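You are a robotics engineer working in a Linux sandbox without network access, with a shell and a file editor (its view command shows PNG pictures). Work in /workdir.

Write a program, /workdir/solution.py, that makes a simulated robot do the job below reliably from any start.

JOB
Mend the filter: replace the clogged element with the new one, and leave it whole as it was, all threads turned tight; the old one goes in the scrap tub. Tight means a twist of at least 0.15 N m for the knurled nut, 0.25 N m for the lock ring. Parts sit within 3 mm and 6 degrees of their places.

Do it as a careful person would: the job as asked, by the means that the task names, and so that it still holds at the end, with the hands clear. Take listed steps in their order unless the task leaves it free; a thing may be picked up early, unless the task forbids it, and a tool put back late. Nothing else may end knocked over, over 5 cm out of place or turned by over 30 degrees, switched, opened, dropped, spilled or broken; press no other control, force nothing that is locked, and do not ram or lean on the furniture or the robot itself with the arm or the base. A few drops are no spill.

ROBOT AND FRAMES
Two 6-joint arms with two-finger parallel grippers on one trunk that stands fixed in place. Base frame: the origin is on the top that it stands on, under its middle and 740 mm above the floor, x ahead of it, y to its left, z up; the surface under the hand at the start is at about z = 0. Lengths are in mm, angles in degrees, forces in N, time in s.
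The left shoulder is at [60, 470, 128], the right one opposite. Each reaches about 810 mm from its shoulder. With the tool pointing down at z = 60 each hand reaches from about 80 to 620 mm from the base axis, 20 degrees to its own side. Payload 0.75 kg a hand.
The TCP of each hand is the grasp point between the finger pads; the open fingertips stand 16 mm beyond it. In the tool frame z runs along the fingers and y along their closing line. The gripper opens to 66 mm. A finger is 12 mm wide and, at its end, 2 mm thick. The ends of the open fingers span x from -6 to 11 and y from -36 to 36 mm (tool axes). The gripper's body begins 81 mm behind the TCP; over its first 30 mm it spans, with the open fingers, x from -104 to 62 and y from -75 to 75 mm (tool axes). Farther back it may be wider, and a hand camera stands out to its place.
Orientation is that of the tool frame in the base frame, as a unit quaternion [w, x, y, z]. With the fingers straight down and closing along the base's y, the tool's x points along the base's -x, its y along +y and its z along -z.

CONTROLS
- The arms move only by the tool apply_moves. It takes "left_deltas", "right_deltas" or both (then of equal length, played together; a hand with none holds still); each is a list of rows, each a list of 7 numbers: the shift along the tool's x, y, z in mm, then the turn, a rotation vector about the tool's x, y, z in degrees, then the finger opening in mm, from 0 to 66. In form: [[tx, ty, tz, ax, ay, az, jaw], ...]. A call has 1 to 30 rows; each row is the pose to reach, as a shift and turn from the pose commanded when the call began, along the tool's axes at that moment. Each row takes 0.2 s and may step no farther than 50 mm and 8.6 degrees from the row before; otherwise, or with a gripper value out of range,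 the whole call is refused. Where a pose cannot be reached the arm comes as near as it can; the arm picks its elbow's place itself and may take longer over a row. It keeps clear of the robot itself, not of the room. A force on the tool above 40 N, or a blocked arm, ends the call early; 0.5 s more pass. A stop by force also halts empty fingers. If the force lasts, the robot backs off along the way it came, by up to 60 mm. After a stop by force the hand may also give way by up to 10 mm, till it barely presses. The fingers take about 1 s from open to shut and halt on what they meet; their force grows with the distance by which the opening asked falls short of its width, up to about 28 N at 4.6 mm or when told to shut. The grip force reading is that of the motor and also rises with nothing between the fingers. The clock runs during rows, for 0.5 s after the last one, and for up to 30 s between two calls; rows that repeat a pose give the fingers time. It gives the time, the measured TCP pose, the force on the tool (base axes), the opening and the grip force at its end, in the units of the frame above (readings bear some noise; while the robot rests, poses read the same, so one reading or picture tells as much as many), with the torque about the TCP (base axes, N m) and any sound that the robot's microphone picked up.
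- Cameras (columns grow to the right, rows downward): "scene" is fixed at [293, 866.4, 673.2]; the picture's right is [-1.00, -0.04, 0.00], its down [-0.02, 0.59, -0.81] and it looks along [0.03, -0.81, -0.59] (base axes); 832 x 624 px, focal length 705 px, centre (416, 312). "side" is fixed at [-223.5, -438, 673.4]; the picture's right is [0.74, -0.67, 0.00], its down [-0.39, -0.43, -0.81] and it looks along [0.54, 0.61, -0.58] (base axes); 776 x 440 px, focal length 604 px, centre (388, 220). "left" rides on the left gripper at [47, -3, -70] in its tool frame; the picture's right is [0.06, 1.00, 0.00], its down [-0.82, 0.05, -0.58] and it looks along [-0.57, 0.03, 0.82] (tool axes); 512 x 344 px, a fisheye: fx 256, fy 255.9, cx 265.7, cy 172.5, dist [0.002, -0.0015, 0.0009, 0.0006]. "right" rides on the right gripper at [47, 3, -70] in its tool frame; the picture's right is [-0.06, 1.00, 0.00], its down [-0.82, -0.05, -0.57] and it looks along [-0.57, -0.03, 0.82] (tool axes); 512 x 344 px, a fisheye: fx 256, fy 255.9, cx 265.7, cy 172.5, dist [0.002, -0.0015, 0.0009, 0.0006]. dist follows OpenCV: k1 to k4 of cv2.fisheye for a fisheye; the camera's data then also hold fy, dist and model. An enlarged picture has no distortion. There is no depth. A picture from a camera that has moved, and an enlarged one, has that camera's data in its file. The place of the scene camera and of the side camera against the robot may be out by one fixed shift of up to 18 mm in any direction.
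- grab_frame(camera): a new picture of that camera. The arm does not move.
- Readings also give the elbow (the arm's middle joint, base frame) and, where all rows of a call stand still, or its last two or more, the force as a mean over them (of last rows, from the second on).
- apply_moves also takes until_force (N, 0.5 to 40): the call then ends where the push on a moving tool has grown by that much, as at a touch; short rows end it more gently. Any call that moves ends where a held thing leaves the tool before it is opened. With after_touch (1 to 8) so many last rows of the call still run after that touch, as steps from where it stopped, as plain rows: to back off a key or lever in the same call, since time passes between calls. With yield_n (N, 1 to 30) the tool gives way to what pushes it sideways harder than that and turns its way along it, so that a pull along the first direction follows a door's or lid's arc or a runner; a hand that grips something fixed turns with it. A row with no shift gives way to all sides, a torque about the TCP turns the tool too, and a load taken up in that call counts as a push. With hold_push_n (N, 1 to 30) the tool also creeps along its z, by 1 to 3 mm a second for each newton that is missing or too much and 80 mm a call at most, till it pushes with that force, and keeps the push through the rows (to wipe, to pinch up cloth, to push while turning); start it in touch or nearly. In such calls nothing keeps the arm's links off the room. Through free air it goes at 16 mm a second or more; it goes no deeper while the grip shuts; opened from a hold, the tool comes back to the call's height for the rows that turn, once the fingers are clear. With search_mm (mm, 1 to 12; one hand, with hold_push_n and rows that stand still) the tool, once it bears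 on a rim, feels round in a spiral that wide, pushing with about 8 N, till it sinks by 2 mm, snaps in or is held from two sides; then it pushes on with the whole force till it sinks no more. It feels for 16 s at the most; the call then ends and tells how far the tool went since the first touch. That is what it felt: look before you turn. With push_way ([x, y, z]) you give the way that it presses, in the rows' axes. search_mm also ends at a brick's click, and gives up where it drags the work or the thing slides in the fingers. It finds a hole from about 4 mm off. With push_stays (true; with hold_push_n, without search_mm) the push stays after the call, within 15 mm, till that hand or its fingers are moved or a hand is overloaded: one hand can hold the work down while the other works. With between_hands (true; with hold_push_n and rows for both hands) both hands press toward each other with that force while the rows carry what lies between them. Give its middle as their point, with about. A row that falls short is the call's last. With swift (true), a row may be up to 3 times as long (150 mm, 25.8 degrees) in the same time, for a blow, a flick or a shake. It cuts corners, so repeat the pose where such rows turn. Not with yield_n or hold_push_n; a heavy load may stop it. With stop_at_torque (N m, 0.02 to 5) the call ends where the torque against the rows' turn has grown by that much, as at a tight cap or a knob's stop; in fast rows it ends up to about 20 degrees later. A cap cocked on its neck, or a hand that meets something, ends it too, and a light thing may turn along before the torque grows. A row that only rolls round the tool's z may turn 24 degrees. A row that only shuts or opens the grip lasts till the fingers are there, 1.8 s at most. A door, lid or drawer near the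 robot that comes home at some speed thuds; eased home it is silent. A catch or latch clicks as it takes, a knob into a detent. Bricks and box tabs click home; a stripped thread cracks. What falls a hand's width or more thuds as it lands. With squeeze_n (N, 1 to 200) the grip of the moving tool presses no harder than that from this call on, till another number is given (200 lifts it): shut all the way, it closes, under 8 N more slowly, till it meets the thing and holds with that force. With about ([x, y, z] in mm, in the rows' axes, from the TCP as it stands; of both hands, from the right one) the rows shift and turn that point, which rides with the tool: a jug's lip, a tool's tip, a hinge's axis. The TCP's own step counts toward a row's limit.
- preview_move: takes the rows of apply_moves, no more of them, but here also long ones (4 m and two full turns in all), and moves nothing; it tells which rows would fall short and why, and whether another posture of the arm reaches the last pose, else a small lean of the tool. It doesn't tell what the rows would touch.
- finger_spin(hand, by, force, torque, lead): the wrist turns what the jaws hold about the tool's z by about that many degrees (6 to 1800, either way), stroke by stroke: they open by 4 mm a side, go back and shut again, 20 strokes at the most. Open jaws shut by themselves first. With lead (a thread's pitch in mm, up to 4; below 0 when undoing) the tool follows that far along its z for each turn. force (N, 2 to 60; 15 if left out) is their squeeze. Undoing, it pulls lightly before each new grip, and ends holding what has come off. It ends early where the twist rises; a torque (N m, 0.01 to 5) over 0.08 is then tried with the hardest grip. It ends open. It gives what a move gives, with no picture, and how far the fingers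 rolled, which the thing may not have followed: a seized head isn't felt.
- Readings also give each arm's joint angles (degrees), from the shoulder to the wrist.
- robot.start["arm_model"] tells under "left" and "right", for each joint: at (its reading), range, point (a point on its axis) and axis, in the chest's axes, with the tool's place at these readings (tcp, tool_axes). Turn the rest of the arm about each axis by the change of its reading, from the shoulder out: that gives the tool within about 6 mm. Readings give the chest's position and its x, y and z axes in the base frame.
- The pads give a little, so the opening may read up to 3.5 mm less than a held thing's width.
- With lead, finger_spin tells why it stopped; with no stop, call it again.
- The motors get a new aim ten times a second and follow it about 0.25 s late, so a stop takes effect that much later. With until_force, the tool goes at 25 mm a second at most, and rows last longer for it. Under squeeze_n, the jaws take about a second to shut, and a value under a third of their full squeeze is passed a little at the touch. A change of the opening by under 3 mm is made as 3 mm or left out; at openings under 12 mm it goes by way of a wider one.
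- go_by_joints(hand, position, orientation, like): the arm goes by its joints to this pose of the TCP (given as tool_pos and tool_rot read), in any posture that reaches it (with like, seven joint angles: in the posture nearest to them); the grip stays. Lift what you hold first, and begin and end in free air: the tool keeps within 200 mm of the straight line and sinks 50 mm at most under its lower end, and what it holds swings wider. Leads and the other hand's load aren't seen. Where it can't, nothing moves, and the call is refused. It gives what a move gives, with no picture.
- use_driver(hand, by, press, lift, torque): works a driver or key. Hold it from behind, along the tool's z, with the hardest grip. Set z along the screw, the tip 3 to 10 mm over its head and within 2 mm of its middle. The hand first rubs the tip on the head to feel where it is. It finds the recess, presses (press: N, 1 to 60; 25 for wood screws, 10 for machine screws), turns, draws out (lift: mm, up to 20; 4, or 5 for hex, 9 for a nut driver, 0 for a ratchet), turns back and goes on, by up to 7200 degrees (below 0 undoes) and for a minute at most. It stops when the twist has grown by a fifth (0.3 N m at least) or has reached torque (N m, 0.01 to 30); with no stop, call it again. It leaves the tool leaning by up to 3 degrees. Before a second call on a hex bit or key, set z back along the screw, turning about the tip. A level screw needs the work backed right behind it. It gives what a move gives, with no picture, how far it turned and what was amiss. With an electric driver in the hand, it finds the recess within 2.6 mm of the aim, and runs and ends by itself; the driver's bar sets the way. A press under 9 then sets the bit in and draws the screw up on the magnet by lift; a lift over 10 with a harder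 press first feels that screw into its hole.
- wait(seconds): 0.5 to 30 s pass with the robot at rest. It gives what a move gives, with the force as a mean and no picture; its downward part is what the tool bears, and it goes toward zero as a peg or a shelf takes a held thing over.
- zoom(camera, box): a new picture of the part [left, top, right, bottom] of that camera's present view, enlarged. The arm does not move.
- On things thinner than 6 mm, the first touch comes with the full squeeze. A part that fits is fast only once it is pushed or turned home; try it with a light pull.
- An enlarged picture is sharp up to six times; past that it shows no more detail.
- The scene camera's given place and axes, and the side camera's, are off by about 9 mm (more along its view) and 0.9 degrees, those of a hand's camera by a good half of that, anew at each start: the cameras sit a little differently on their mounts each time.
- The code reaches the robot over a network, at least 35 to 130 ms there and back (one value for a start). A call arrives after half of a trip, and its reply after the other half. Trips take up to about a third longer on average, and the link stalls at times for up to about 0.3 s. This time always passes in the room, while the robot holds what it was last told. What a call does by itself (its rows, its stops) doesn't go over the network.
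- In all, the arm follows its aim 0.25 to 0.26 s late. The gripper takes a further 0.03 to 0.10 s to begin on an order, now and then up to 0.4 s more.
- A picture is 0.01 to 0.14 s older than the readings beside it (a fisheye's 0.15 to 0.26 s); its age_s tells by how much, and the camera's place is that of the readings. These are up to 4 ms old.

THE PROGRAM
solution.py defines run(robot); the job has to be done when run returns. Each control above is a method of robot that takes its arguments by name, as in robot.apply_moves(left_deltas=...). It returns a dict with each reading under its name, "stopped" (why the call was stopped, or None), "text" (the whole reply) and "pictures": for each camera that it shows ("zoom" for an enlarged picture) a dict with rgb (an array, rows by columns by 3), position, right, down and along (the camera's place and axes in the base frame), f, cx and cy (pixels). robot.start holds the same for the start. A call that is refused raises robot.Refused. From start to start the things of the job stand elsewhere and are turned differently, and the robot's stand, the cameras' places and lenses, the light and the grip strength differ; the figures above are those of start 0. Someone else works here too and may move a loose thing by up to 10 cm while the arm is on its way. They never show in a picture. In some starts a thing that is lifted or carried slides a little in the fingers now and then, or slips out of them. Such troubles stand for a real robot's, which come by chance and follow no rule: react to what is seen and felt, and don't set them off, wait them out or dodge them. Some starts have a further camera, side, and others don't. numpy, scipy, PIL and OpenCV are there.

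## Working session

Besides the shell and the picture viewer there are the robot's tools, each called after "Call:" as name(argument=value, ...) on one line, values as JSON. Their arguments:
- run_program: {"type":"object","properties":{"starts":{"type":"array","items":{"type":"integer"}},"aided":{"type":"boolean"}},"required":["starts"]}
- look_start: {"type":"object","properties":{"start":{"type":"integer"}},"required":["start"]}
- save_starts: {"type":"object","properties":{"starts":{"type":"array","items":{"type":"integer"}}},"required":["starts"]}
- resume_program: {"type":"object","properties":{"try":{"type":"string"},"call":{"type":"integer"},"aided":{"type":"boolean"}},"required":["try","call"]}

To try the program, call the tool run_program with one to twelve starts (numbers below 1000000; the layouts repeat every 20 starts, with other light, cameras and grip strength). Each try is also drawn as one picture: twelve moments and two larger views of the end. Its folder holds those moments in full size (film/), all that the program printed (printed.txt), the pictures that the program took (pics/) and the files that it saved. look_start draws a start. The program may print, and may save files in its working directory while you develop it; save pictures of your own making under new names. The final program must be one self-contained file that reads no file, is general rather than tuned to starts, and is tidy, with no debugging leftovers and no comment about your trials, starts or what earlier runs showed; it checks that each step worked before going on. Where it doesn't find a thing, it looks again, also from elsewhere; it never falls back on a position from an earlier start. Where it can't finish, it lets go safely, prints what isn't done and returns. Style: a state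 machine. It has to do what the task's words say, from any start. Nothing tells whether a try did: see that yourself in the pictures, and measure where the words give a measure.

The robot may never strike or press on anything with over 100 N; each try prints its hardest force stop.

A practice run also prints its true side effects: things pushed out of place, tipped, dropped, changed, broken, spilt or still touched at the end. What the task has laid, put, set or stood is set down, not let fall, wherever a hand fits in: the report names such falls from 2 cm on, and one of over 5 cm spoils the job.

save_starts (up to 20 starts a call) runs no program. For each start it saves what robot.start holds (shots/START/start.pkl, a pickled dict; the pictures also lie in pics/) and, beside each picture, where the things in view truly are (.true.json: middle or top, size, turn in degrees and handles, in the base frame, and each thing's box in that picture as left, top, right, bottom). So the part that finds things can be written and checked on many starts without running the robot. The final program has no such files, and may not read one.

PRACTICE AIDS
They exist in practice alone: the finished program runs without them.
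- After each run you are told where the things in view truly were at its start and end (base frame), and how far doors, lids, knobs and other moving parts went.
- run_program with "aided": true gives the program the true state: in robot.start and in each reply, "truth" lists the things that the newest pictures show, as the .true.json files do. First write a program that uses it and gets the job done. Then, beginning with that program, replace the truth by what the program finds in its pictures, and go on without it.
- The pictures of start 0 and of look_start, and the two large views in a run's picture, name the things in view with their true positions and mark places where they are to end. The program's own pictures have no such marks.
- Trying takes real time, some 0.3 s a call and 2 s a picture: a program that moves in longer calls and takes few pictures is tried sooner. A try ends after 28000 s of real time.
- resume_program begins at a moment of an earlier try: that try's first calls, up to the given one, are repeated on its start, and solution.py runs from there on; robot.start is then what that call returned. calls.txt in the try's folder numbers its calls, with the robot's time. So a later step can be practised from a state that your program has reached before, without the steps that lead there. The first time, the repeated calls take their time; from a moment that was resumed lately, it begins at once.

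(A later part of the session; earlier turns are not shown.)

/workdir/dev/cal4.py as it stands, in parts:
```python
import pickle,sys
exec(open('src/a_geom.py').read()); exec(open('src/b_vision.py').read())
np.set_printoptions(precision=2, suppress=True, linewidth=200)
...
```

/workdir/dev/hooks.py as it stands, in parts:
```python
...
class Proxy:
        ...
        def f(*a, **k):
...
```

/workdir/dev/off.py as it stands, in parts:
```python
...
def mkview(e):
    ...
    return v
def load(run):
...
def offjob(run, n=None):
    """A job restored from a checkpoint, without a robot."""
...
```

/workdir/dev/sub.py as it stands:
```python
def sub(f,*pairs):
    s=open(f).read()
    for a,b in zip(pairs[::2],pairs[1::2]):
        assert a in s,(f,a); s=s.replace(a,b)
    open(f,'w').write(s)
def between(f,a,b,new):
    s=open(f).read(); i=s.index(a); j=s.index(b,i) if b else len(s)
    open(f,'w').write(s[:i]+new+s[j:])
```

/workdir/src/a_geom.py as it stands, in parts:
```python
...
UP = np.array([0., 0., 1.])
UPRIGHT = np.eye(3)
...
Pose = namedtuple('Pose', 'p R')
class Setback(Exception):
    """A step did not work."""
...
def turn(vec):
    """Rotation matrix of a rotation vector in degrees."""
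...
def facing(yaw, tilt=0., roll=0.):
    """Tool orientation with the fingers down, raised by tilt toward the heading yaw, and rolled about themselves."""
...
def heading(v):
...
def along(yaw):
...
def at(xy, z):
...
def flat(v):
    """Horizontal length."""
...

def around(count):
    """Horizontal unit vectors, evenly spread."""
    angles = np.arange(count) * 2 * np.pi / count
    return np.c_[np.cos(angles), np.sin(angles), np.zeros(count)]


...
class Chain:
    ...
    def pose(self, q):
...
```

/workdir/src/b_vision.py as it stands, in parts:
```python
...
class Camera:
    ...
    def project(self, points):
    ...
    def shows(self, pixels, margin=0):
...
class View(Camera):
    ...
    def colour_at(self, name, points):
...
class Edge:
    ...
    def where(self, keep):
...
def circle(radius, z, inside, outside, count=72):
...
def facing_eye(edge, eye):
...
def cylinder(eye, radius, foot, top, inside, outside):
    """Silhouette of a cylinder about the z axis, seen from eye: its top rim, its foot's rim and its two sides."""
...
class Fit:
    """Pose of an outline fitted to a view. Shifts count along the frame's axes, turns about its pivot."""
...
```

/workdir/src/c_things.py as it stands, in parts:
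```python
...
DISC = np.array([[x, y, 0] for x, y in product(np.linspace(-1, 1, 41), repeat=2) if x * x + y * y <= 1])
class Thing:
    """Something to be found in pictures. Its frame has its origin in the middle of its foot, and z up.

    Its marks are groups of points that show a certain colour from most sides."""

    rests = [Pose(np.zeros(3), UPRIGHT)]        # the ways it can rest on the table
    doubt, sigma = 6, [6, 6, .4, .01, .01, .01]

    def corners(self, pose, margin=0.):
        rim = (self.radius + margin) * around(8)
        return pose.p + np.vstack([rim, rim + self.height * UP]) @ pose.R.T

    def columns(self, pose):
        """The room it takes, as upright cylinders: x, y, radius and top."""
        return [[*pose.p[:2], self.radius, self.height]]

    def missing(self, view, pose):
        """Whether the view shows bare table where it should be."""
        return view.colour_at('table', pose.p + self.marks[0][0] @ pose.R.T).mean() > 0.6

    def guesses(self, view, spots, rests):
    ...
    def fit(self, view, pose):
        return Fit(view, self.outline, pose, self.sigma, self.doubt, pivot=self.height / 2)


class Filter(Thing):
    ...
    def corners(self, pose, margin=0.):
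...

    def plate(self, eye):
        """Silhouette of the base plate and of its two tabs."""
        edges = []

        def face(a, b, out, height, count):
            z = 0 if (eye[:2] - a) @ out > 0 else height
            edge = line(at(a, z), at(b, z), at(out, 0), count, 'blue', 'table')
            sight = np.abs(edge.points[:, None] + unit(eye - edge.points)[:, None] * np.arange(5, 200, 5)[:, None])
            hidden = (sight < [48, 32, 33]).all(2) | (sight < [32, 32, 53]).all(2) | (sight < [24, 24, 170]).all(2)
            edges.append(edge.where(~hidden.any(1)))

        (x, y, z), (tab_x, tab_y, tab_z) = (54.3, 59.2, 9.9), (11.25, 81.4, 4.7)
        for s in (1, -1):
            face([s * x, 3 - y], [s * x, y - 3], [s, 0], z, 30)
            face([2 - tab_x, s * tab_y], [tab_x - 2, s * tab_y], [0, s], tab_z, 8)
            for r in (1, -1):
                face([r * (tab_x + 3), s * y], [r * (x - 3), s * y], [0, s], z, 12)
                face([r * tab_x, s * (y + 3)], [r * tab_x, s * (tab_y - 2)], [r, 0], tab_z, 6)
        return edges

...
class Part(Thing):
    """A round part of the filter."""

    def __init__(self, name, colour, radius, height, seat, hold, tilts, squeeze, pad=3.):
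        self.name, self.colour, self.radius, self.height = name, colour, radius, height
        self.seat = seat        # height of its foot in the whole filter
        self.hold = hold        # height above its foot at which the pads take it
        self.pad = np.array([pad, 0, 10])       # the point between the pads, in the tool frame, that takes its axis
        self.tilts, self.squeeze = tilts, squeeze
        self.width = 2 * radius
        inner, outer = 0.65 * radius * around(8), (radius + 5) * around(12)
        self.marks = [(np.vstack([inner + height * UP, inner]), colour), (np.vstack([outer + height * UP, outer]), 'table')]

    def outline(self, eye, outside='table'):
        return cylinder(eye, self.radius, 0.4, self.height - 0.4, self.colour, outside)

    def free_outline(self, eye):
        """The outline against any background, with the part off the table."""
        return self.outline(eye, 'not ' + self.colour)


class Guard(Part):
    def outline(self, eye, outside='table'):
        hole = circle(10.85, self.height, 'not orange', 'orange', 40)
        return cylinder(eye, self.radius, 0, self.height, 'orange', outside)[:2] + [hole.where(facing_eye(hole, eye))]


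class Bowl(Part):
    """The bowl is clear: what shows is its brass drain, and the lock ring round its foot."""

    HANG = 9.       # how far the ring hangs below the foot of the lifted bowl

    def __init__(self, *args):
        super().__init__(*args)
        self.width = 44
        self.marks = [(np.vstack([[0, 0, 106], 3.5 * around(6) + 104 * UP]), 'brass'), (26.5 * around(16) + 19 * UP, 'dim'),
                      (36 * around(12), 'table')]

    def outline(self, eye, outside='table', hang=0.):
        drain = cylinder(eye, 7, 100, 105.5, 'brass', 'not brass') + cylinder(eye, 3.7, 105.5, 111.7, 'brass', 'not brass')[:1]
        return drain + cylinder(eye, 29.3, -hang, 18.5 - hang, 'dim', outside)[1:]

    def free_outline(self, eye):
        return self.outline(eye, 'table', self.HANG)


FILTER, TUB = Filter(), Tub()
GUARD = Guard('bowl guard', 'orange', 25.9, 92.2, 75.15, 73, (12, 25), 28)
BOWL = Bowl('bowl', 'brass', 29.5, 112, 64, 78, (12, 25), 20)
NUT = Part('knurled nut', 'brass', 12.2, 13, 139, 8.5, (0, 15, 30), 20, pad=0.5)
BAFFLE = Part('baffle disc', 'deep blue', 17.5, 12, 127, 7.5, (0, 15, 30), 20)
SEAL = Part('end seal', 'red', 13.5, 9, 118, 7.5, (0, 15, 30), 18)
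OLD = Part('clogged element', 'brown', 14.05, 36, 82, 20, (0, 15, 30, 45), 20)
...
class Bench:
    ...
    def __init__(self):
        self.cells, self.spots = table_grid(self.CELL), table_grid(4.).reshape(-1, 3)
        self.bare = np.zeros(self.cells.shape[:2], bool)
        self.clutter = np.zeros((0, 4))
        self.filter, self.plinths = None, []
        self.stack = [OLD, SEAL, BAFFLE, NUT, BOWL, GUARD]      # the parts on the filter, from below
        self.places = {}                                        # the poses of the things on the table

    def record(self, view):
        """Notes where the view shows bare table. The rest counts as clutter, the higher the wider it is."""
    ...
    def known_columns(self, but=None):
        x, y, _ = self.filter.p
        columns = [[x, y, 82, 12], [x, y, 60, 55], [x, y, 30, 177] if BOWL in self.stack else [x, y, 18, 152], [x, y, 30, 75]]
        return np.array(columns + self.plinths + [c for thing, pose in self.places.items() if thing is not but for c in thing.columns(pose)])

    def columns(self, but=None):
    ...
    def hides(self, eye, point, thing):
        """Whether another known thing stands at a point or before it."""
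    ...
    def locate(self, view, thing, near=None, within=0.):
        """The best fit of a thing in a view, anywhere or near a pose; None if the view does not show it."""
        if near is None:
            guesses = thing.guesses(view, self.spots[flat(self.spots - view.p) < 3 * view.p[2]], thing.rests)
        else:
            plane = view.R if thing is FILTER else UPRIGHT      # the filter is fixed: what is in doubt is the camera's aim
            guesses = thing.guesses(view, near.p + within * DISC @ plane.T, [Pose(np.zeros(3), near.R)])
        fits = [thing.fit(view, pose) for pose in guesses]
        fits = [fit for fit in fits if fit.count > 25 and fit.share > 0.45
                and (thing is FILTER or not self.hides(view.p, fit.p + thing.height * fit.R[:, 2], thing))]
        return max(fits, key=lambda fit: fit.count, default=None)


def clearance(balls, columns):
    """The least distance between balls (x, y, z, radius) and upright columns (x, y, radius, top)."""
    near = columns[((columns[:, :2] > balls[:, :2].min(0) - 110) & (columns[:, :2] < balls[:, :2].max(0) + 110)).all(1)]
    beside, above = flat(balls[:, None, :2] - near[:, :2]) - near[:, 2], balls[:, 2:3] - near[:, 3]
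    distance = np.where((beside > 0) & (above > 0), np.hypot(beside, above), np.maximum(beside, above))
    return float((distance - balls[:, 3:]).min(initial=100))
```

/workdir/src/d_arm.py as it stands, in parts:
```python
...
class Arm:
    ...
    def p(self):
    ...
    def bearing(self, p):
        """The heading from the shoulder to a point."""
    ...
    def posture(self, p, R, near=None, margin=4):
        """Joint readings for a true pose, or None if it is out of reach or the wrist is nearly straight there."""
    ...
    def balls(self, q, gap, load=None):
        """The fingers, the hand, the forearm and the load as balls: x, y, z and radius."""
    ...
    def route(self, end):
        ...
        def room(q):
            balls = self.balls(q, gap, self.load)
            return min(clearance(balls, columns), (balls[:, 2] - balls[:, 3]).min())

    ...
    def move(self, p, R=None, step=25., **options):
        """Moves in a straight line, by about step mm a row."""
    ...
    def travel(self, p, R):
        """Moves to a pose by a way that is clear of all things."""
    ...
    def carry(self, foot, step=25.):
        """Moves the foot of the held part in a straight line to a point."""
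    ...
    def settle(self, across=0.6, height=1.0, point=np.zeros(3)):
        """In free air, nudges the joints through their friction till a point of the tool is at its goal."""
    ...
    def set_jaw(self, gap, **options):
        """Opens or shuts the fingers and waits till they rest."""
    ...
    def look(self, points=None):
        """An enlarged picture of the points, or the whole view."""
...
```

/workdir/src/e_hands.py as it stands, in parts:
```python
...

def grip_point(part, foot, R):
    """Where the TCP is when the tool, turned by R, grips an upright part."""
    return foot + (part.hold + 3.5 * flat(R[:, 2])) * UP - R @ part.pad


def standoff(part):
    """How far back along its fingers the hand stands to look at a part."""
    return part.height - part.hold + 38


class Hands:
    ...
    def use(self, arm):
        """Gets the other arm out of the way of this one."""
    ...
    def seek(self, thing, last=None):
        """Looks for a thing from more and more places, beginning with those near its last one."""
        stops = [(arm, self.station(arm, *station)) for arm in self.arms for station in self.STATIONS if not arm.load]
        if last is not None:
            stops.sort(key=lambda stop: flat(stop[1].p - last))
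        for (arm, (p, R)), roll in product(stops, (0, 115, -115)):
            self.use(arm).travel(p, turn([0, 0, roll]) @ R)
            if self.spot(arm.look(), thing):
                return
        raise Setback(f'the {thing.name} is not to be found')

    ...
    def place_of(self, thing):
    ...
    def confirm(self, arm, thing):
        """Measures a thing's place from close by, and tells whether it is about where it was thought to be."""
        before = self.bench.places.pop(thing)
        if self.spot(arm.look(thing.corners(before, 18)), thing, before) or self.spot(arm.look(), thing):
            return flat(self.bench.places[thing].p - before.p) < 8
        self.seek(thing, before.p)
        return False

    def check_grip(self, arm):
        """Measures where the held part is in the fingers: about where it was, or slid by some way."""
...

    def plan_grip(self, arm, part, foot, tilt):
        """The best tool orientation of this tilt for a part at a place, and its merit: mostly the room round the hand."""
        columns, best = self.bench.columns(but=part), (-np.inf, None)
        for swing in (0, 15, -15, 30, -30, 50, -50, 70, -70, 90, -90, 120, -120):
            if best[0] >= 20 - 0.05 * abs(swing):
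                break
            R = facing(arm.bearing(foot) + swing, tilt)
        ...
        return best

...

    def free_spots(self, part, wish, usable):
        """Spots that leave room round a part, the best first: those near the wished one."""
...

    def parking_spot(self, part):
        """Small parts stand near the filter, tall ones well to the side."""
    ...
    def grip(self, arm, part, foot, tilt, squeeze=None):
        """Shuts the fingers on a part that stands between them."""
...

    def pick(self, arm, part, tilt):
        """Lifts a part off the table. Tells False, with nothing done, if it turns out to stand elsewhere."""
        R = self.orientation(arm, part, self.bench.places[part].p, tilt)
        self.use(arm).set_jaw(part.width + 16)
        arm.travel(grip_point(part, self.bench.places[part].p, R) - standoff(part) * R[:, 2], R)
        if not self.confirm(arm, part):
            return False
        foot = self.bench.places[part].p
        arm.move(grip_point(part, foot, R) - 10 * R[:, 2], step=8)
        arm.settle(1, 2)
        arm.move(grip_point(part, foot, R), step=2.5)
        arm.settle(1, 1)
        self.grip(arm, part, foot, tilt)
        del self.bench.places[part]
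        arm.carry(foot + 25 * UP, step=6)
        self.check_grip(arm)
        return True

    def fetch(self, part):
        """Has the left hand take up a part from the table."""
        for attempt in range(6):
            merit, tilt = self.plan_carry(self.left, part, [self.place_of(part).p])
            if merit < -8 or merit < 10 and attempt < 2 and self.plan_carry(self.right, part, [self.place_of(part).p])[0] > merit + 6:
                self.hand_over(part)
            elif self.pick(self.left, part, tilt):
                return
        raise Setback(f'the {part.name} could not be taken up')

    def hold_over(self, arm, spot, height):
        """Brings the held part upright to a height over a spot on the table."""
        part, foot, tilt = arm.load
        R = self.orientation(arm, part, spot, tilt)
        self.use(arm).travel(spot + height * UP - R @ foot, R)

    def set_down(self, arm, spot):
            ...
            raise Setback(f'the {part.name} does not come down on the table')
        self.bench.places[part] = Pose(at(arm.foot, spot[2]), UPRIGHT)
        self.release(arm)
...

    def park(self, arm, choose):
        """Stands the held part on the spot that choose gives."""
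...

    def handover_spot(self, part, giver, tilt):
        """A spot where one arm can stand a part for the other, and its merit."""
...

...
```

View /tmp/m.png

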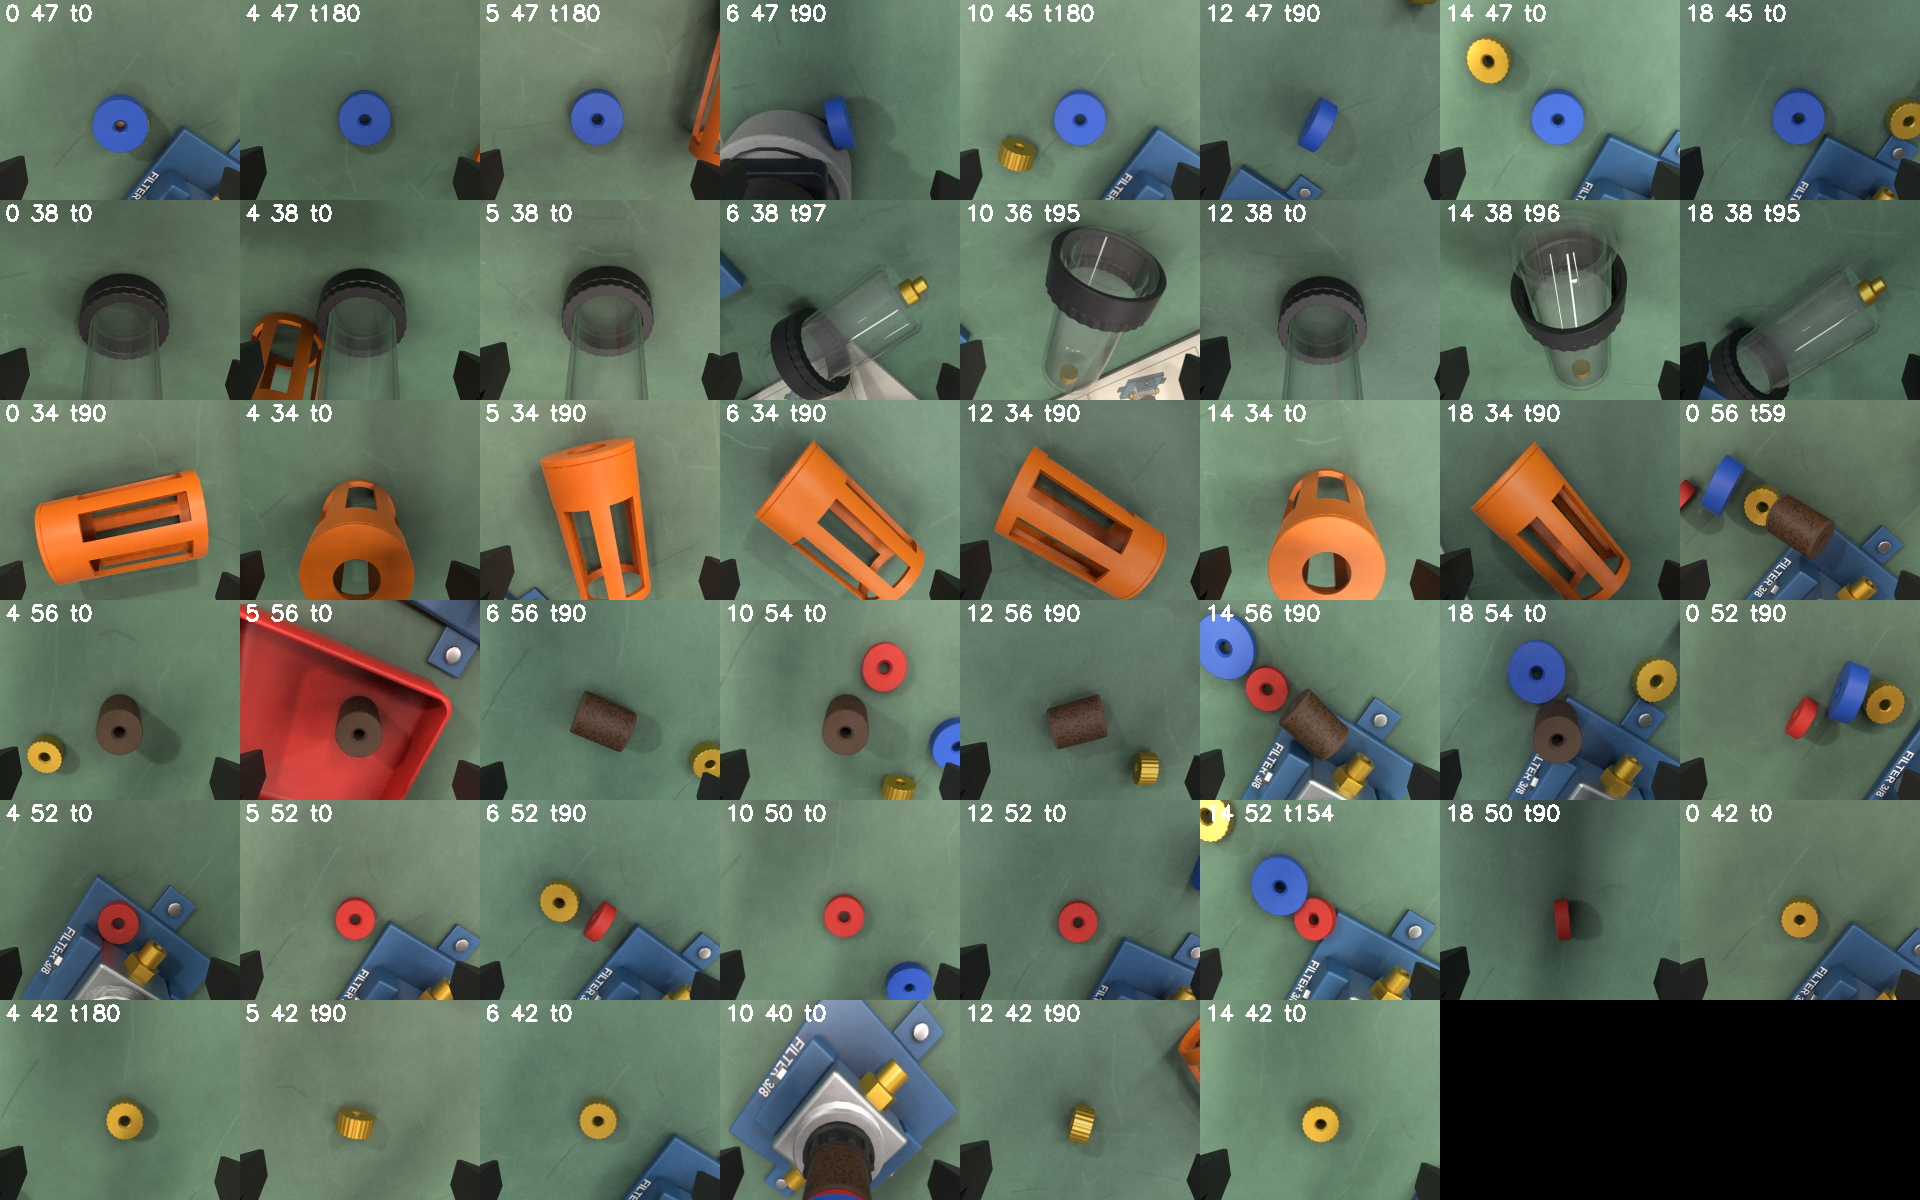

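```bash
cd /workdir; mkdir -p bak; cp -r src bak/src_029; cat > /tmp/ed.py <<'E'
exec(open('dev/sub.py').read())
sub('src/a_geom.py', '''def around(count):''', '''def standing(p):
    return Pose(p, UPRIGHT)


def stands(pose):
    return pose.R[2, 2] > 0.7


def around(count):''')
sub('src/c_things.py',
"    rests = [Pose(np.zeros(3), UPRIGHT)]        # the ways it can rest on the table\n",
"    rests = [standing(np.zeros(3))]     # the ways it can stand on the table\n",
'''        return [[*pose.p[:2], self.radius, self.height]]
''',
'''        if stands(pose):
            return [[*pose.p[:2], self.radius, self.height]]
        return [[*(pose.p + share * self.height * pose.R[:, 2])[:2], self.radius, 2 * self.radius] for share in (0.2, 0.5, 0.8)]
''',
'''        return Fit(view, self.outline, pose, self.sigma, self.doubt, pivot=self.height / 2)
''',
'''        return Fit(view, self.outline, pose, self.sigma if stands(pose) else [*self.sigma[:5], 12], self.doubt, pivot=self.height / 2)
''',
'''    def plate(self, eye):''',
'''    def columns(self, pose):
        """The room of its base: head, ports, side blocks, tabs and plate."""
        quarter = ((0, 0, 45, 55), (0, 0, 30, 75), (0, 48, 14, 50), (36, 0, 15, 35), (36, 20, 15, 35), (0, 70, 14, 10),
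                   (44, 49, 13, 10), (42, 25, 14, 10), (42, 0, 14, 10), (20, 47, 14, 10))
        whole = {(s * x, r * y, radius, top) for x, y, radius, top in quarter for s, r in product((1, -1), repeat=2)}
        return [[*(pose.p + pose.R @ [x, y, 0])[:2], radius, top] for x, y, radius, top in whole]

    def plate(self, eye):''',
'''    """A round part of the filter."""
''',
'''    """A round part of the filter."""

    reversible = True       # whether it is the same either way up
    droop = 0               # by how many degrees its top points down when it lies
''',
'''        self.marks = [(np.vstack([inner + height * UP, inner]), colour), (np.vstack([outer + height * UP, outer]), 'table')]
''',
'''        self.marks = [(np.vstack([inner + (height - 2) * UP, inner + 2 * UP]), colour),
                      (np.vstack([outer + (height + 3) * UP, outer - 3 * UP]), 'table')]
        self.lying = [Pose(radius * UP - height / 2 * along(yaw), turn([0, 0, yaw]) @ turn([0, 90 + self.droop, 0]))
                      for yaw in range(0, 180 if self.reversible else 360, 15)]

    def either_way(self, pose):
        """The poses that it may be taken to have."""
        if stands(pose) or not self.reversible:
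            return [pose]
        return [pose, Pose(pose.p + self.height * pose.R[:, 2], turn([0, 0, 180]) @ pose.R)]
''',
'''class Guard(Part):
    def outline(self, eye, outside='table'):
        hole = circle(10.85, self.height, 'not orange', 'orange', 40)
        return cylinder(eye, self.radius, 0, self.height, 'orange', outside)[:2] + [hole.where(facing_eye(hole, eye))]
''',
'''class Guard(Part):
    """The guard has windows, all but the band under its lid."""

    reversible = False

    def __init__(self, *args):
        super().__init__(*args)
        self.marks += [(20 * around(12) + z * UP, 'orange') for z in (68, 76, 84)]

    def outline(self, eye, outside='table'):
        edges, hole = cylinder(eye, self.radius, 0, self.height, 'orange', outside), circle(10.85, self.height, 'not orange', 'orange', 40)
        return edges[:2] + [hole.where(facing_eye(hole, eye))] if eye[2] - self.height > flat(eye) / 2 else edges
''',
'''    HANG = 9.       # how far the ring hangs below the foot of the lifted bowl
''',
'''    HANG = 9.       # how far the ring hangs below the foot of the lifted bowl
    reversible, droop = False, 5
''',
'''(26.5 * around(16) + 19 * UP, 'dim'),
                      (36 * around(12), 'table')]''',
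'''
                      (np.vstack([26.5 * around(16) + z * UP for z in (8, 19)]), 'dim'), (36 * around(12), 'table')]''',
"3.5 * around(6) + 104 * UP]), 'brass'), \n", "3.5 * around(6) + 104 * UP]), 'brass'),\n",
'''        self.places = {}                                        # the poses of the things on the table
''',
'''        self.places = {}                                        # the poses of the things on the table
        self.fallen = []                                        # the parts that may lie on their side
''',
'''        x, y, _ = self.filter.p
        columns = [[x, y, 82, 12], [x, y, 60, 55], [x, y, 30, 177] if BOWL in self.stack else [x, y, 18, 152], [x, y, 30, 75]]
        return np.array(columns + self.plinths + [c for thing, pose in self.places.items() if thing is not but for c in thing.columns(pose)])
''',
'''        x, y, _ = self.filter.p
        columns = [[x, y, 30, 177] if BOWL in self.stack else [x, y, 18, 152], *self.plinths, *FILTER.columns(self.filter)]
        return np.array(columns + [c for thing, pose in self.places.items() if thing is not but for c in thing.columns(pose)])
''',
'''            guesses = thing.guesses(view, self.spots[flat(self.spots - view.p) < 3 * view.p[2]], thing.rests)
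''',
'''            spots = self.spots[(flat(self.spots - view.p) < 3 * view.p[2]) & view.shows(view.project(self.spots), -0.3 * view.f)]
            guesses = thing.guesses(view, spots, thing.rests + (thing.lying if thing in self.fallen else []))
''')
E
python3 /tmp/ed.py; cat > /tmp/ly.py <<'E'
exec(open('/workdir/dev/off.py').read())
import time
from multiprocessing import Pool
P={p.name:p for p in (GUARD,BOWL,NUT,BAFFLE,SEAL,OLD)}
def one(s):
    run=f'029_start{s}'; job=offjob(run); b=job.bench; b.fallen=list(P.values()); b.places={}; b.stack=[]; out=[]; row={}
    for k,e in enumerate(load(run)):
        if 'truth' not in e: continue
        part=P[e['part']]; t=e['truth']; v=mkview(e); t0=time.time(); f=b.locate(v,part); t0=time.time()-t0
        if f is None: d='None'
        else:
            mid=f.p+part.height/2*f.R[:,2]; d=f"{'up' if stands(f) else 'L%4.0f'%heading(f.R[:,2])} d{flat(mid-e['near']):.0f} n{f.count} s{f.share:.2f}"
        row.setdefault(part.name,[f"{s:2d} v{k} {part.name[:7]:7s} t{t['tilt']:<3d} z{t['foot_top_z'][0]:<4.0f}"]).append(f'{d:24s} {t0:.1f}')
    return [' | '.join(r) for r in row.values()]
if __name__=='__main__':
    R=sum(Pool(4).map(one,(0,4,5,6,10,12,14,18)),[])
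    for r in sorted(R,key=lambda r:r.split()[2]+r.split()[3]): print(r)
E
nproc; OMP_NUM_THREADS=1 python3 /tmp/ly.py
```

```text
2
 0 v45 baffle  t0   z13   | up d4 n82 s1.00          0.8 | up d4 n46 s0.56          0.5 | None                     0.3
14 v45 baffle  t0   z0    | up d3 n77 s0.94          0.5 | up d2 n79 s0.96          0.3 | up d2 n81 s0.99          0.2
18 v43 baffle  t0   z0    | up d1 n76 s0.93          0.5 | up d1 n75 s0.91          0.3 | up d1 n81 s0.99          0.2
 4 v45 baffle  t180 z0    | up d1 n82 s1.00          0.4 | up d0 n78 s0.95          0.2 | up d0 n81 s0.99          0.1
 5 v45 baffle  t180 z0    | up d1 n82 s1.00          0.8 | up d1 n77 s0.94          0.3 | up d1 n81 s0.99          0.2
10 v43 baffle  t180 z0    | up d0 n82 s1.00          0.5 | up d1 n82 s1.00          0.3 | up d1 n82 s1.00          0.1
 6 v45 baffle  t90  z-7   | L  14 d3 n59 s0.72       0.5 | L  15 d1 n53 s0.65       0.4 | L  16 d1 n50 s0.61       0.2
12 v45 baffle  t90  z-7   | L   9 d0 n79 s0.96       0.2 | L   9 d0 n82 s1.00       0.2 | L   9 d0 n82 s1.00       0.1
 0 v32 bowl gu t90  z-9   | L  77 d3 n116 s1.00      1.6 | L-103 d2 n114 s1.00      1.0 | L-103 d2 n114 s1.00      0.3
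 4 v32 bowl gu t0   z0    | up d1 n75 s0.83          1.2 | up d1 n80 s0.89          0.8 | up d1 n64 s0.85          0.3
 5 v32 bowl gu t90  z-10  | L 155 d1 n120 s1.00      2.3 | L 155 d1 n120 s1.00      1.1 | L 155 d1 n120 s1.00      0.3
 6 v32 bowl gu t90  z-3   | L-107 d4 n120 s1.00      0.9 | L-106 d4 n120 s1.00      0.6 | L-107 d4 n120 s1.00      0.3
10 v32 bowl gu t90  z-10  | L  23 d3 n107 s0.92      1.3
12 v32 bowl gu t90  z-9   | L  34 d1 n116 s1.00      1.1 | L  34 d1 n114 s1.00      1.0 | L  34 d1 n99 s0.87       0.4
14 v32 bowl gu t0   z0    | up d6 n75 s0.83          1.2 | up d6 n81 s0.90          1.0 | up d6 n71 s0.87          0.1
18 v32 bowl gu t90  z-9   | L-151 d4 n120 s1.00      1.3 | L-150 d4 n117 s0.97      0.5 | L-150 d4 n106 s0.88      0.3
 0 v36 bowl    t0   z0    | up d5 n129 s0.81         0.4 | up d5 n148 s0.91         0.3 | None                     0.1
 4 v36 bowl    t0   z0    | up d1 n124 s0.78         0.4 | up d0 n151 s0.92         0.3 | None                     0.1
 5 v36 bowl    t0   z0    | up d3 n101 s0.63         0.4 | up d3 n150 s0.91         0.3 | None                     0.1
12 v36 bowl    t0   z0    | up d2 n127 s0.79         0.6 | up d2 n146 s0.90         0.3 | None                     0.1
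10 v34 bowl    t95  z-9   | L -40 d3 n107 s0.63      0.4 | None                     0.2 | None                     0.1
18 v36 bowl    t95  z-9   | L  90 d1 n113 s0.68      0.4 | L  90 d2 n131 s0.79      0.2 | L  90 d1 n100 s0.61      0.3
14 v36 bowl    t96  z-15  | None                     0.3 | None                     0.2 | None                     0.2
 6 v36 bowl    t97  z-15  | L  90 d8 n77 s0.46       0.4 | None                     0.3 | L 103 d4 n78 s0.47       0.2
 4 v54 clogged t0   z0    | up d1 n106 s1.00         0.9 | up d1 n104 s0.98         0.6 | up d1 n106 s1.00         0.1
 5 v54 clogged t0   z4    | L 114 d175 n61 s0.58     1.5 | L  50 d113 n48 s0.45     1.3 | None                     0.2
10 v52 clogged t0   z0    | up d1 n106 s1.00         0.9 | up d1 n106 s1.00         0.5 | up d1 n106 s1.00         0.1
18 v52 clogged t0   z10   | L 117 d176 n60 s0.57     0.9 | None                     0.6 | None                     0.1
 0 v54 clogged t59  z-5   | L 124 d171 n50 s0.47     2.0 | None                     1.3 | None                     0.2
 6 v54 clogged t90  z-5   | L  -7 d3 n104 s0.98      1.8 | L 173 d2 n105 s0.99      0.9 | L  -7 d2 n103 s0.97      0.2
12 v54 clogged t90  z-5   | L  53 d0 n96 s0.92       1.0 | L  54 d1 n101 s0.99      0.7 | L  54 d1 n102 s1.00      0.1
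14 v54 clogged t90  z5    | None                     0.8 | None                     0.6 | None                     0.1
 0 v50 end sea t90  z-5   | L 171 d1 n80 s1.00       0.9 | L  -9 d1 n80 s1.00       0.4 | L -10 d1 n80 s1.00       0.2
 4 v50 end sea t0   z10   | L 161 d320 n41 s0.51     0.3 | L  35 d339 n41 s0.51     0.2 | None                     0.1
 5 v50 end sea t0   z0    | up d2 n78 s0.97          0.6 | up d1 n80 s1.00          0.4 | up d1 n80 s1.00          0.2
 6 v50 end sea t90  z-5   | L   0 d1 n80 s1.00       1.0 | L 180 d0 n80 s1.00       0.7 | L  -1 d0 n80 s1.00       0.3
10 v48 end sea t0   z0    | up d1 n80 s1.00          0.5 | up d1 n80 s1.00          0.2 | up d1 n80 s1.00          0.1
12 v50 end sea t0   z0    | up d1 n80 s1.00          0.3 | up d1 n80 s1.00          0.2 | up d1 n80 s1.00          0.1
14 v50 end sea t154 z0    | L   5 d287 n38 s0.47     0.5 | L   9 d302 n39 s0.49     0.3 | None                     0.1
18 v48 end sea t90  z-5   | L  14 d2 n80 s1.00       0.5 | L  15 d2 n68 s0.85       0.2 | L  15 d2 n52 s0.65       0.1
 0 v40 knurled t0   z0    | up d0 n67 s0.80          0.5 | up d0 n72 s0.86          0.3 | up d1 n83 s0.99          0.2
 6 v40 knurled t0   z0    | up d2 n64 s0.76          0.6 | up d1 n72 s0.86          0.3 | up d1 n80 s0.95          0.2
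10 v38 knurled t0   z145  | L 113 d155 n41 s0.49     0.5 | None                     0.4 | None                     0.1
14 v40 knurled t0   z0    | up d5 n75 s0.89          0.5 | up d4 n73 s0.87          0.3 | up d4 n78 s0.93          0.2
18 v40 knurled t0   z0    | up d3 n65 s0.77          0.5
 4 v40 knurled t180 z0    | up d1 n79 s0.94          0.5 | up d1 n72 s0.86          0.3 | up d0 n81 s0.96          0.2
 5 v40 knurled t90  z-5   | L 113 d385 n61 s0.77     0.9 | L 114 d2 n82 s0.98       0.5 | L 114 d2 n84 s1.00       0.3
12 v40 knurled t90  z-5   | L  38 d1 n84 s1.00       0.2 | L  38 d1 n81 s0.96       0.1 | L  36 d1 n84 s1.00       0.1
```

```bash
cd /workdir; cat > /tmp/ed.py <<'E'
exec(open('dev/sub.py').read())
between('src/c_things.py', "    def guesses(self, view, spots, rests):", "    def fit(self, view, pose):",
'''    def likeness(self, view, p, R):
        """How well the marks agree with a view, from 0 to 1, for one place or for many."""
        return np.prod([view.colour_at(colour, p[..., None, :] + points @ R.T).mean(-1) for points, colour in self.marks], axis=0)

    def guesses(self, view, spots, rests):
        """The likeliest poses in a view, on one of the spots."""
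        ranked, (points, colour) = [], self.marks[0]
        for p, R in rests:
            near = spots[view.colour_at(colour, spots[:, None] + p + points[:len(points) // 2:3] @ R.T).max(1) > 0.5] + p
            scores = self.likeness(view, near, R)
            for _ in range(3):
                if len(near) and scores.max() > 0.1:
                    beside = flat(near - near[scores.argmax()]) < self.radius
                    ranked.append((scores.max(), Pose(near[beside & (scores > 0.95 * scores.max())].mean(0), R)))
                    scores[beside] = 0
        return [pose for _, pose in sorted(ranked, key=lambda entry: -entry[0])[:4 + len(rests) // 4]]

''')
between('src/c_things.py', "        fits = [thing.fit(view, pose) for pose in guesses]", "\n\ndef clearance",
'''        fits = [thing.fit(view, pose) for pose in guesses]
        fits = [fit for fit in fits if fit.count > 25 and fit.share > 0.45 and self.may_be(thing, fit)]
        return max(fits, key=lambda fit: fit.count * (0.3 + thing.likeness(view, fit.p, fit.R)), default=None)

    def may_be(self, thing, fit):
        """Whether a fit can be the thing: not on or behind another one, and if it has fallen, on bare table."""
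        middle = fit.p + thing.height / 2 * fit.R[:, 2]
        if thing in self.fallen and not self.bare[flat(self.cells - middle) < thing.radius + 25].mean() > 0.55:
            return False
        return thing is FILTER or not self.hides(fit.view.p, at(middle, thing.corners(Pose(fit.p, fit.R))[:, 2].max()), thing)
''')
E
python3 /tmp/ed.py
sed -i 's/b.places={}; b.stack=\[\]; out/b.places={k:v for k,v in b.places.items() if k in (TUB,NEW)}; b.stack=[]; out/; s/Pool(4)/Pool(2)/' /tmp/ly.py; OMP_NUM_THREADS=1 python3 /tmp/ly.py | grep -v " t0   z0 \| t180"
```

```text
 0 v45 baffle  t0   z13   | up d4 n82 s1.00          0.3 | up d4 n46 s0.56          0.2 | None                     0.1
 6 v45 baffle  t90  z-7   | L  14 d3 n59 s0.72       0.3 | L-165 d1 n56 s0.68       0.2 | L  16 d1 n50 s0.61       0.1
12 v45 baffle  t90  z-7   | L   9 d0 n79 s0.96       0.3 | L   9 d0 n82 s1.00       0.2 | L   9 d0 n82 s1.00       0.1
 0 v32 bowl gu t90  z-9   | L-103 d3 n116 s1.00      0.7 | L-103 d2 n114 s1.00      0.5 | L-103 d2 n114 s1.00      0.2
 5 v32 bowl gu t90  z-10  | L 155 d1 n119 s0.99      1.0 | L 155 d1 n120 s1.00      0.5 | L 155 d1 n120 s1.00      0.2
 6 v32 bowl gu t90  z-3   | L-107 d4 n120 s1.00      0.5 | L-106 d3 n120 s1.00      0.4 | L-107 d4 n120 s1.00      0.3
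10 v32 bowl gu t90  z-10  | L  24 d3 n107 s0.92      0.8
12 v32 bowl gu t90  z-9   | L  34 d1 n116 s1.00      0.6 | L  34 d1 n114 s1.00      0.5 | L  34 d1 n99 s0.87       0.2
18 v32 bowl gu t90  z-9   | L  29 d4 n120 s1.00      0.4 | L-150 d4 n117 s0.97      0.3 | L-150 d4 n106 s0.88      0.2
10 v34 bowl    t95  z-9   | L -40 d3 n107 s0.63      0.3 | L -40 d5 n118 s0.68      0.2 | None                     0.1
18 v36 bowl    t95  z-9   | L  90 d1 n113 s0.68      0.3 | L  90 d2 n132 s0.80      0.2 | L  90 d1 n100 s0.61      0.1
14 v36 bowl    t96  z-15  | None                     0.2 | None                     0.2 | None                     0.1
 6 v36 bowl    t97  z-15  | L  90 d8 n77 s0.46       0.3 | L 102 d3 n98 s0.59       0.2 | L 103 d4 n78 s0.47       0.1
 5 v54 clogged t0   z4    | L 113 d174 n62 s0.58     0.8 | L  50 d113 n48 s0.45     0.7 | None                     0.1
18 v52 clogged t0   z10   | L 117 d176 n60 s0.57     0.8 | None                     0.6 | None                     0.1
 0 v54 clogged t59  z-5   | L 122 d172 n54 s0.51     0.9 | None                     0.6 | None                     0.1
 6 v54 clogged t90  z-5   | L 173 d3 n104 s0.98      1.1 | L 173 d2 n105 s0.99      0.5 | L  -7 d2 n103 s0.97      0.1
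12 v54 clogged t90  z-5   | L  53 d0 n96 s0.92       1.0 | L  53 d1 n101 s0.99      0.6 | L  53 d1 n102 s1.00      0.1
14 v54 clogged t90  z5    | L 125 d173 n58 s0.55     1.0 | None                     0.7 | None                     0.1
 0 v50 end sea t90  z-5   | L  -9 d1 n80 s1.00       0.3 | L  -9 d1 n80 s1.00       0.2 | L -10 d1 n80 s1.00       0.1
 4 v50 end sea t0   z10   | L 161 d320 n41 s0.51     0.3 | None                     0.3 | None                     0.1
 6 v50 end sea t90  z-5   | L   1 d1 n80 s1.00       0.4 | L   1 d0 n80 s1.00       0.3 | L  -1 d0 n80 s1.00       0.1
14 v50 end sea t154 z0    | None                     0.3 | L   9 d302 n39 s0.49     0.2 | None                     0.1
18 v48 end sea t90  z-5   | L  14 d2 n80 s1.00       0.3 | L  15 d2 n68 s0.85       0.2 | L  15 d2 n52 s0.65       0.1
10 v38 knurled t0   z145  | L 106 d155 n38 s0.45     0.3 | None                     0.2 | None                     0.1
 5 v40 knurled t90  z-5   | L 113 d3 n82 s0.98       0.3 | L 114 d2 n82 s0.98       0.2 | L 114 d2 n84 s1.00       0.1
12 v40 knurled t90  z-5   | L  39 d1 n84 s1.00       0.3 | L  38 d1 n81 s0.96       0.2 | L  36 d1 n84 s1.00       0.1
```

```bash
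cd /workdir; cat > /tmp/ed.py <<'E'
exec(open('dev/sub.py').read())
sub('src/c_things.py', "fit.count > 25 and fit.share > 0.45 and self.may_be(thing, fit)]", "fit.count > 25 and fit.share > (0.45 if stands(fit) else 0.59) and self.may_be(thing, fit)]",
"thing.corners(Pose(fit.p, fit.R))[:, 2]", "thing.corners(fit)[:, 2]",
'''    def missing(self, view, pose):
        return view.colour_at('table', pose.p + 42''', '''    def is_empty(self, view, pose):
        return view.colour_at('red', pose.p + 52 * DISC + 15 * UP).mean() > 0.97

    def missing(self, view, pose):
        return view.colour_at('table', pose.p + 42''',
"139, 8.5, (0, 15, 30), 20", "139, 8.5, (0,), 20")
f='src/e_hands.py'
between(f, "def grip_point(", "def standoff",
'''def grip_point(part, foot, R, axis=UP):
    """Where the TCP is when the tool, turned by R, grips a part."""
    return foot + (part.hold + 3.5 * np.linalg.norm(np.cross(axis, R[:, 2]))) * axis - R @ part.pad


''')
sub(f,
'''            if self.spot(arm.look(), thing):
                return
''', '''            view = arm.look()
            self.bench.record(view)
            if self.spot(view, thing):
                return
''',
'''            return flat(self.bench.places[thing].p - before.p) < 8
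''', '''            p, R = self.bench.places[thing]
            return flat(p - before.p) < 8 and R[:, 2] @ before.R[:, 2] > 0.97
''')
between(f, "    def plan_grip(", "    def free_spots",
'''    def plan_grip(self, arm, part, place, tilt):
        """The best tool orientation of this tilt for a part at a place, and its merit: mostly the room round the hand."""
        if stands(place):
            swings = (0, 15, -15, 30, -30, 50, -50, 70, -70, 90, -90, 120, -120, 145, -145)
            choices = [(0.05 * abs(swing), facing(arm.bearing(place.p) + swing, tilt)) for swing in swings]
        else:
            choices = [(0, place.R @ facing(0 if tilt > 0 else 180, tilt))]
        columns, best = self.bench.columns(but=part), (-np.inf, None)
        for cost, R in choices:
            if best[0] >= 20 - cost:
                break
            p = grip_point(part, place.p, R, place.R[:, 2])
            postures = [arm.posture(p + shift, R, margin=6) for shift in (0, -standoff(part) * R[:, 2], 60 * UP)]
            if all(q is not None for q in postures):
                shapes = [arm.balls(q, part.width + 16) for q in postures]
                if lowest(shapes[0]) > 0:
                    room = min(20, *(clearance(balls, columns) for balls in shapes))
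                    best = max(best, (room - cost, R), key=lambda entry: entry[0])
        return best

    def orientation(self, arm, part, place, tilt):
        R = self.plan_grip(arm, part, place, tilt)[1]
        if R is None:
            raise Setback(f'the {arm.side} arm cannot hold the {part.name} there')
        return R

    def plan_carry(self, arm, part, places, tilts=None):
        """The best tilt for gripping a part at all of some places, and its merit."""
        best = (-np.inf, None)
        for tilt in tilts or part.tilts:
            cost = 0.15 * abs(tilt)
            if best[0] < 20 - cost:
                merit = min(self.plan_grip(arm, part, place, tilt)[0] for place in places) - cost
                best = max(best, (merit, tilt), key=lambda entry: entry[0])
        return best

''')
between(f, "    def pick(self, arm, part, tilt):", "    def hold_over",
'''    def pick(self, arm, part, tilt):
        """Lifts a part off the table. Tells False, with nothing done, if it turns out to be elsewhere."""
        seen = self.bench.places[part]
        R = self.orientation(arm, part, seen, tilt)
        self.use(arm).set_jaw(part.width + 16)
        arm.travel(grip_point(part, seen.p, R, seen.R[:, 2]) - standoff(part) * R[:, 2], R)
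        if not self.confirm(arm, part):
            return False
        place = self.bench.places[part]
        R = place.R @ seen.R.T @ R
        p = grip_point(part, place.p, R, place.R[:, 2])
        arm.move(p - 10 * R[:, 2], R, step=8)
        arm.settle(1, 2)
        arm.move(p, step=2.5)
        arm.settle(1, 1)
        self.grip(arm, part, place.p, tilt)
        del self.bench.places[part]
        arm.carry(place.p + 25 * UP, step=6)
        self.check_grip(arm)
        return True

    def fetch(self, part):
        """Has the left hand take up a part from the table."""
        for attempt in range(6):
            places = [self.place_of(part)]
            merit, tilt = self.plan_carry(self.left, part, places)
            if merit < -8 or merit < 10 and attempt < 2 and self.plan_carry(self.right, part, places)[0] > merit + 6:
                self.bring_over(part)
            elif self.pick(self.left, part, tilt):
                return
        raise Setback(f'the {part.name} could not be taken up')

''')
sub(f, "R = self.orientation(arm, part, spot, tilt)", "R = self.orientation(arm, part, standing(spot), tilt)",
"Pose(at(arm.foot, spot[2]), UPRIGHT)", "standing(at(arm.foot, spot[2]))")
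between(f, "    def handover_spot(", None,
'''    def shared_spots(self, part):
        """Spots that both arms reach."""
        shoulders = [arm.chain.shoulder for arm in self.arms]
        wish = np.mean(shoulders, 0) + [150, 0, 0]
        return self.free_spots(part, wish, lambda s: np.all([flat(s - p) < 600 for p in shoulders], 0))[:24:3]

    def handover_spot(self, part, giver, tilt):
        """A spot where one arm can stand a part for the other."""
        taker, spots = self.arms[giver is self.left], self.shared_spots(part)
        merits = [min(self.plan_grip(giver, part, place, tilt)[0], self.plan_carry(taker, part, [place])[0]) for place in map(standing, spots)]
        return spots[np.argmax(np.minimum(merits, 12))]

    def bring_over(self, part):
        """Takes a part in any way that there is room for, and stands it where the left hand gets at it well."""
        seen = self.bench.places[part]
        tilts = (*part.tilts, 20, 35, 48, -20) if stands(seen) else (48, -42, 65, -55, 78)
        spots = {self.left: self.parking_spot(part), self.right: self.shared_spots(part)[0]}
        plans = [(*self.plan_carry(arm, part, [place, standing(spot)], tilts), arm, place)
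                 for arm, spot in spots.items() for place in part.either_way(seen)]
        merit, tilt, arm, self.bench.places[part] = max(plans, key=lambda plan: plan[0])
        if merit < -12:
            raise Setback(f'no hand has room to grip the {part.name}')
        if self.pick(arm, part, tilt):
            self.park(arm, self.parking_spot if arm is self.left else lambda held: self.handover_spot(held, arm, tilt))
''')
sub('src/c_things.py', "def clearance(balls, columns):", '''def lowest(balls):
    return (balls[:, 2] - balls[:, 3]).min()


def clearance(balls, columns):''')
sub('src/d_arm.py', "(balls[:, 2] - balls[:, 3]).min())", "lowest(balls))")
E
python3 /tmp/ed.py; grep -n "plan_carry\|plan_grip\|UPRIGHT\|fallen" src/f_job.py src/e_hands.py
```

```text
src/f_job.py:200:            merit, best = self.plan_carry(arm, OLD, [self.place_of(TUB).p + TUB.floor * UP], OLD.tilts[:2])
src/f_job.py:309:            plans = [(*self.plan_carry(arm, OLD, feet), arm) for feet in ([place, spot], [place]) for arm in self.arms]
src/f_job.py:314:        elif self.plan_grip(arm, OLD, spot, arm.load.tilt)[0] < -1:
src/f_job.py:478:        pose = Pose(self.nut_foot if part is NUT else at(self.stud, part.seat), UPRIGHT)
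src/e_hands.py:111:    def plan_grip(self, arm, part, place, tilt):
src/e_hands.py:132:        R = self.plan_grip(arm, part, place, tilt)[1]
src/e_hands.py:137:    def plan_carry(self, arm, part, places, tilts=None):
src/e_hands.py:143:                merit = min(self.plan_grip(arm, part, place, tilt)[0] for place in places) - cost
src/e_hands.py:202:            merit, tilt = self.plan_carry(self.left, part, places)
src/e_hands.py:203:            if merit < -8 or merit < 10 and attempt < 2 and self.plan_carry(self.right, part, places)[0] > merit + 6:
src/e_hands.py:250:        merits = [min(self.plan_grip(giver, part, place, tilt)[0], self.plan_carry(taker, part, [place])[0]) for place in map(standing, spots)]
src/e_hands.py:258:        plans = [(*self.plan_carry(arm, part, [place, standing(spot)], tilts), arm, place)
```

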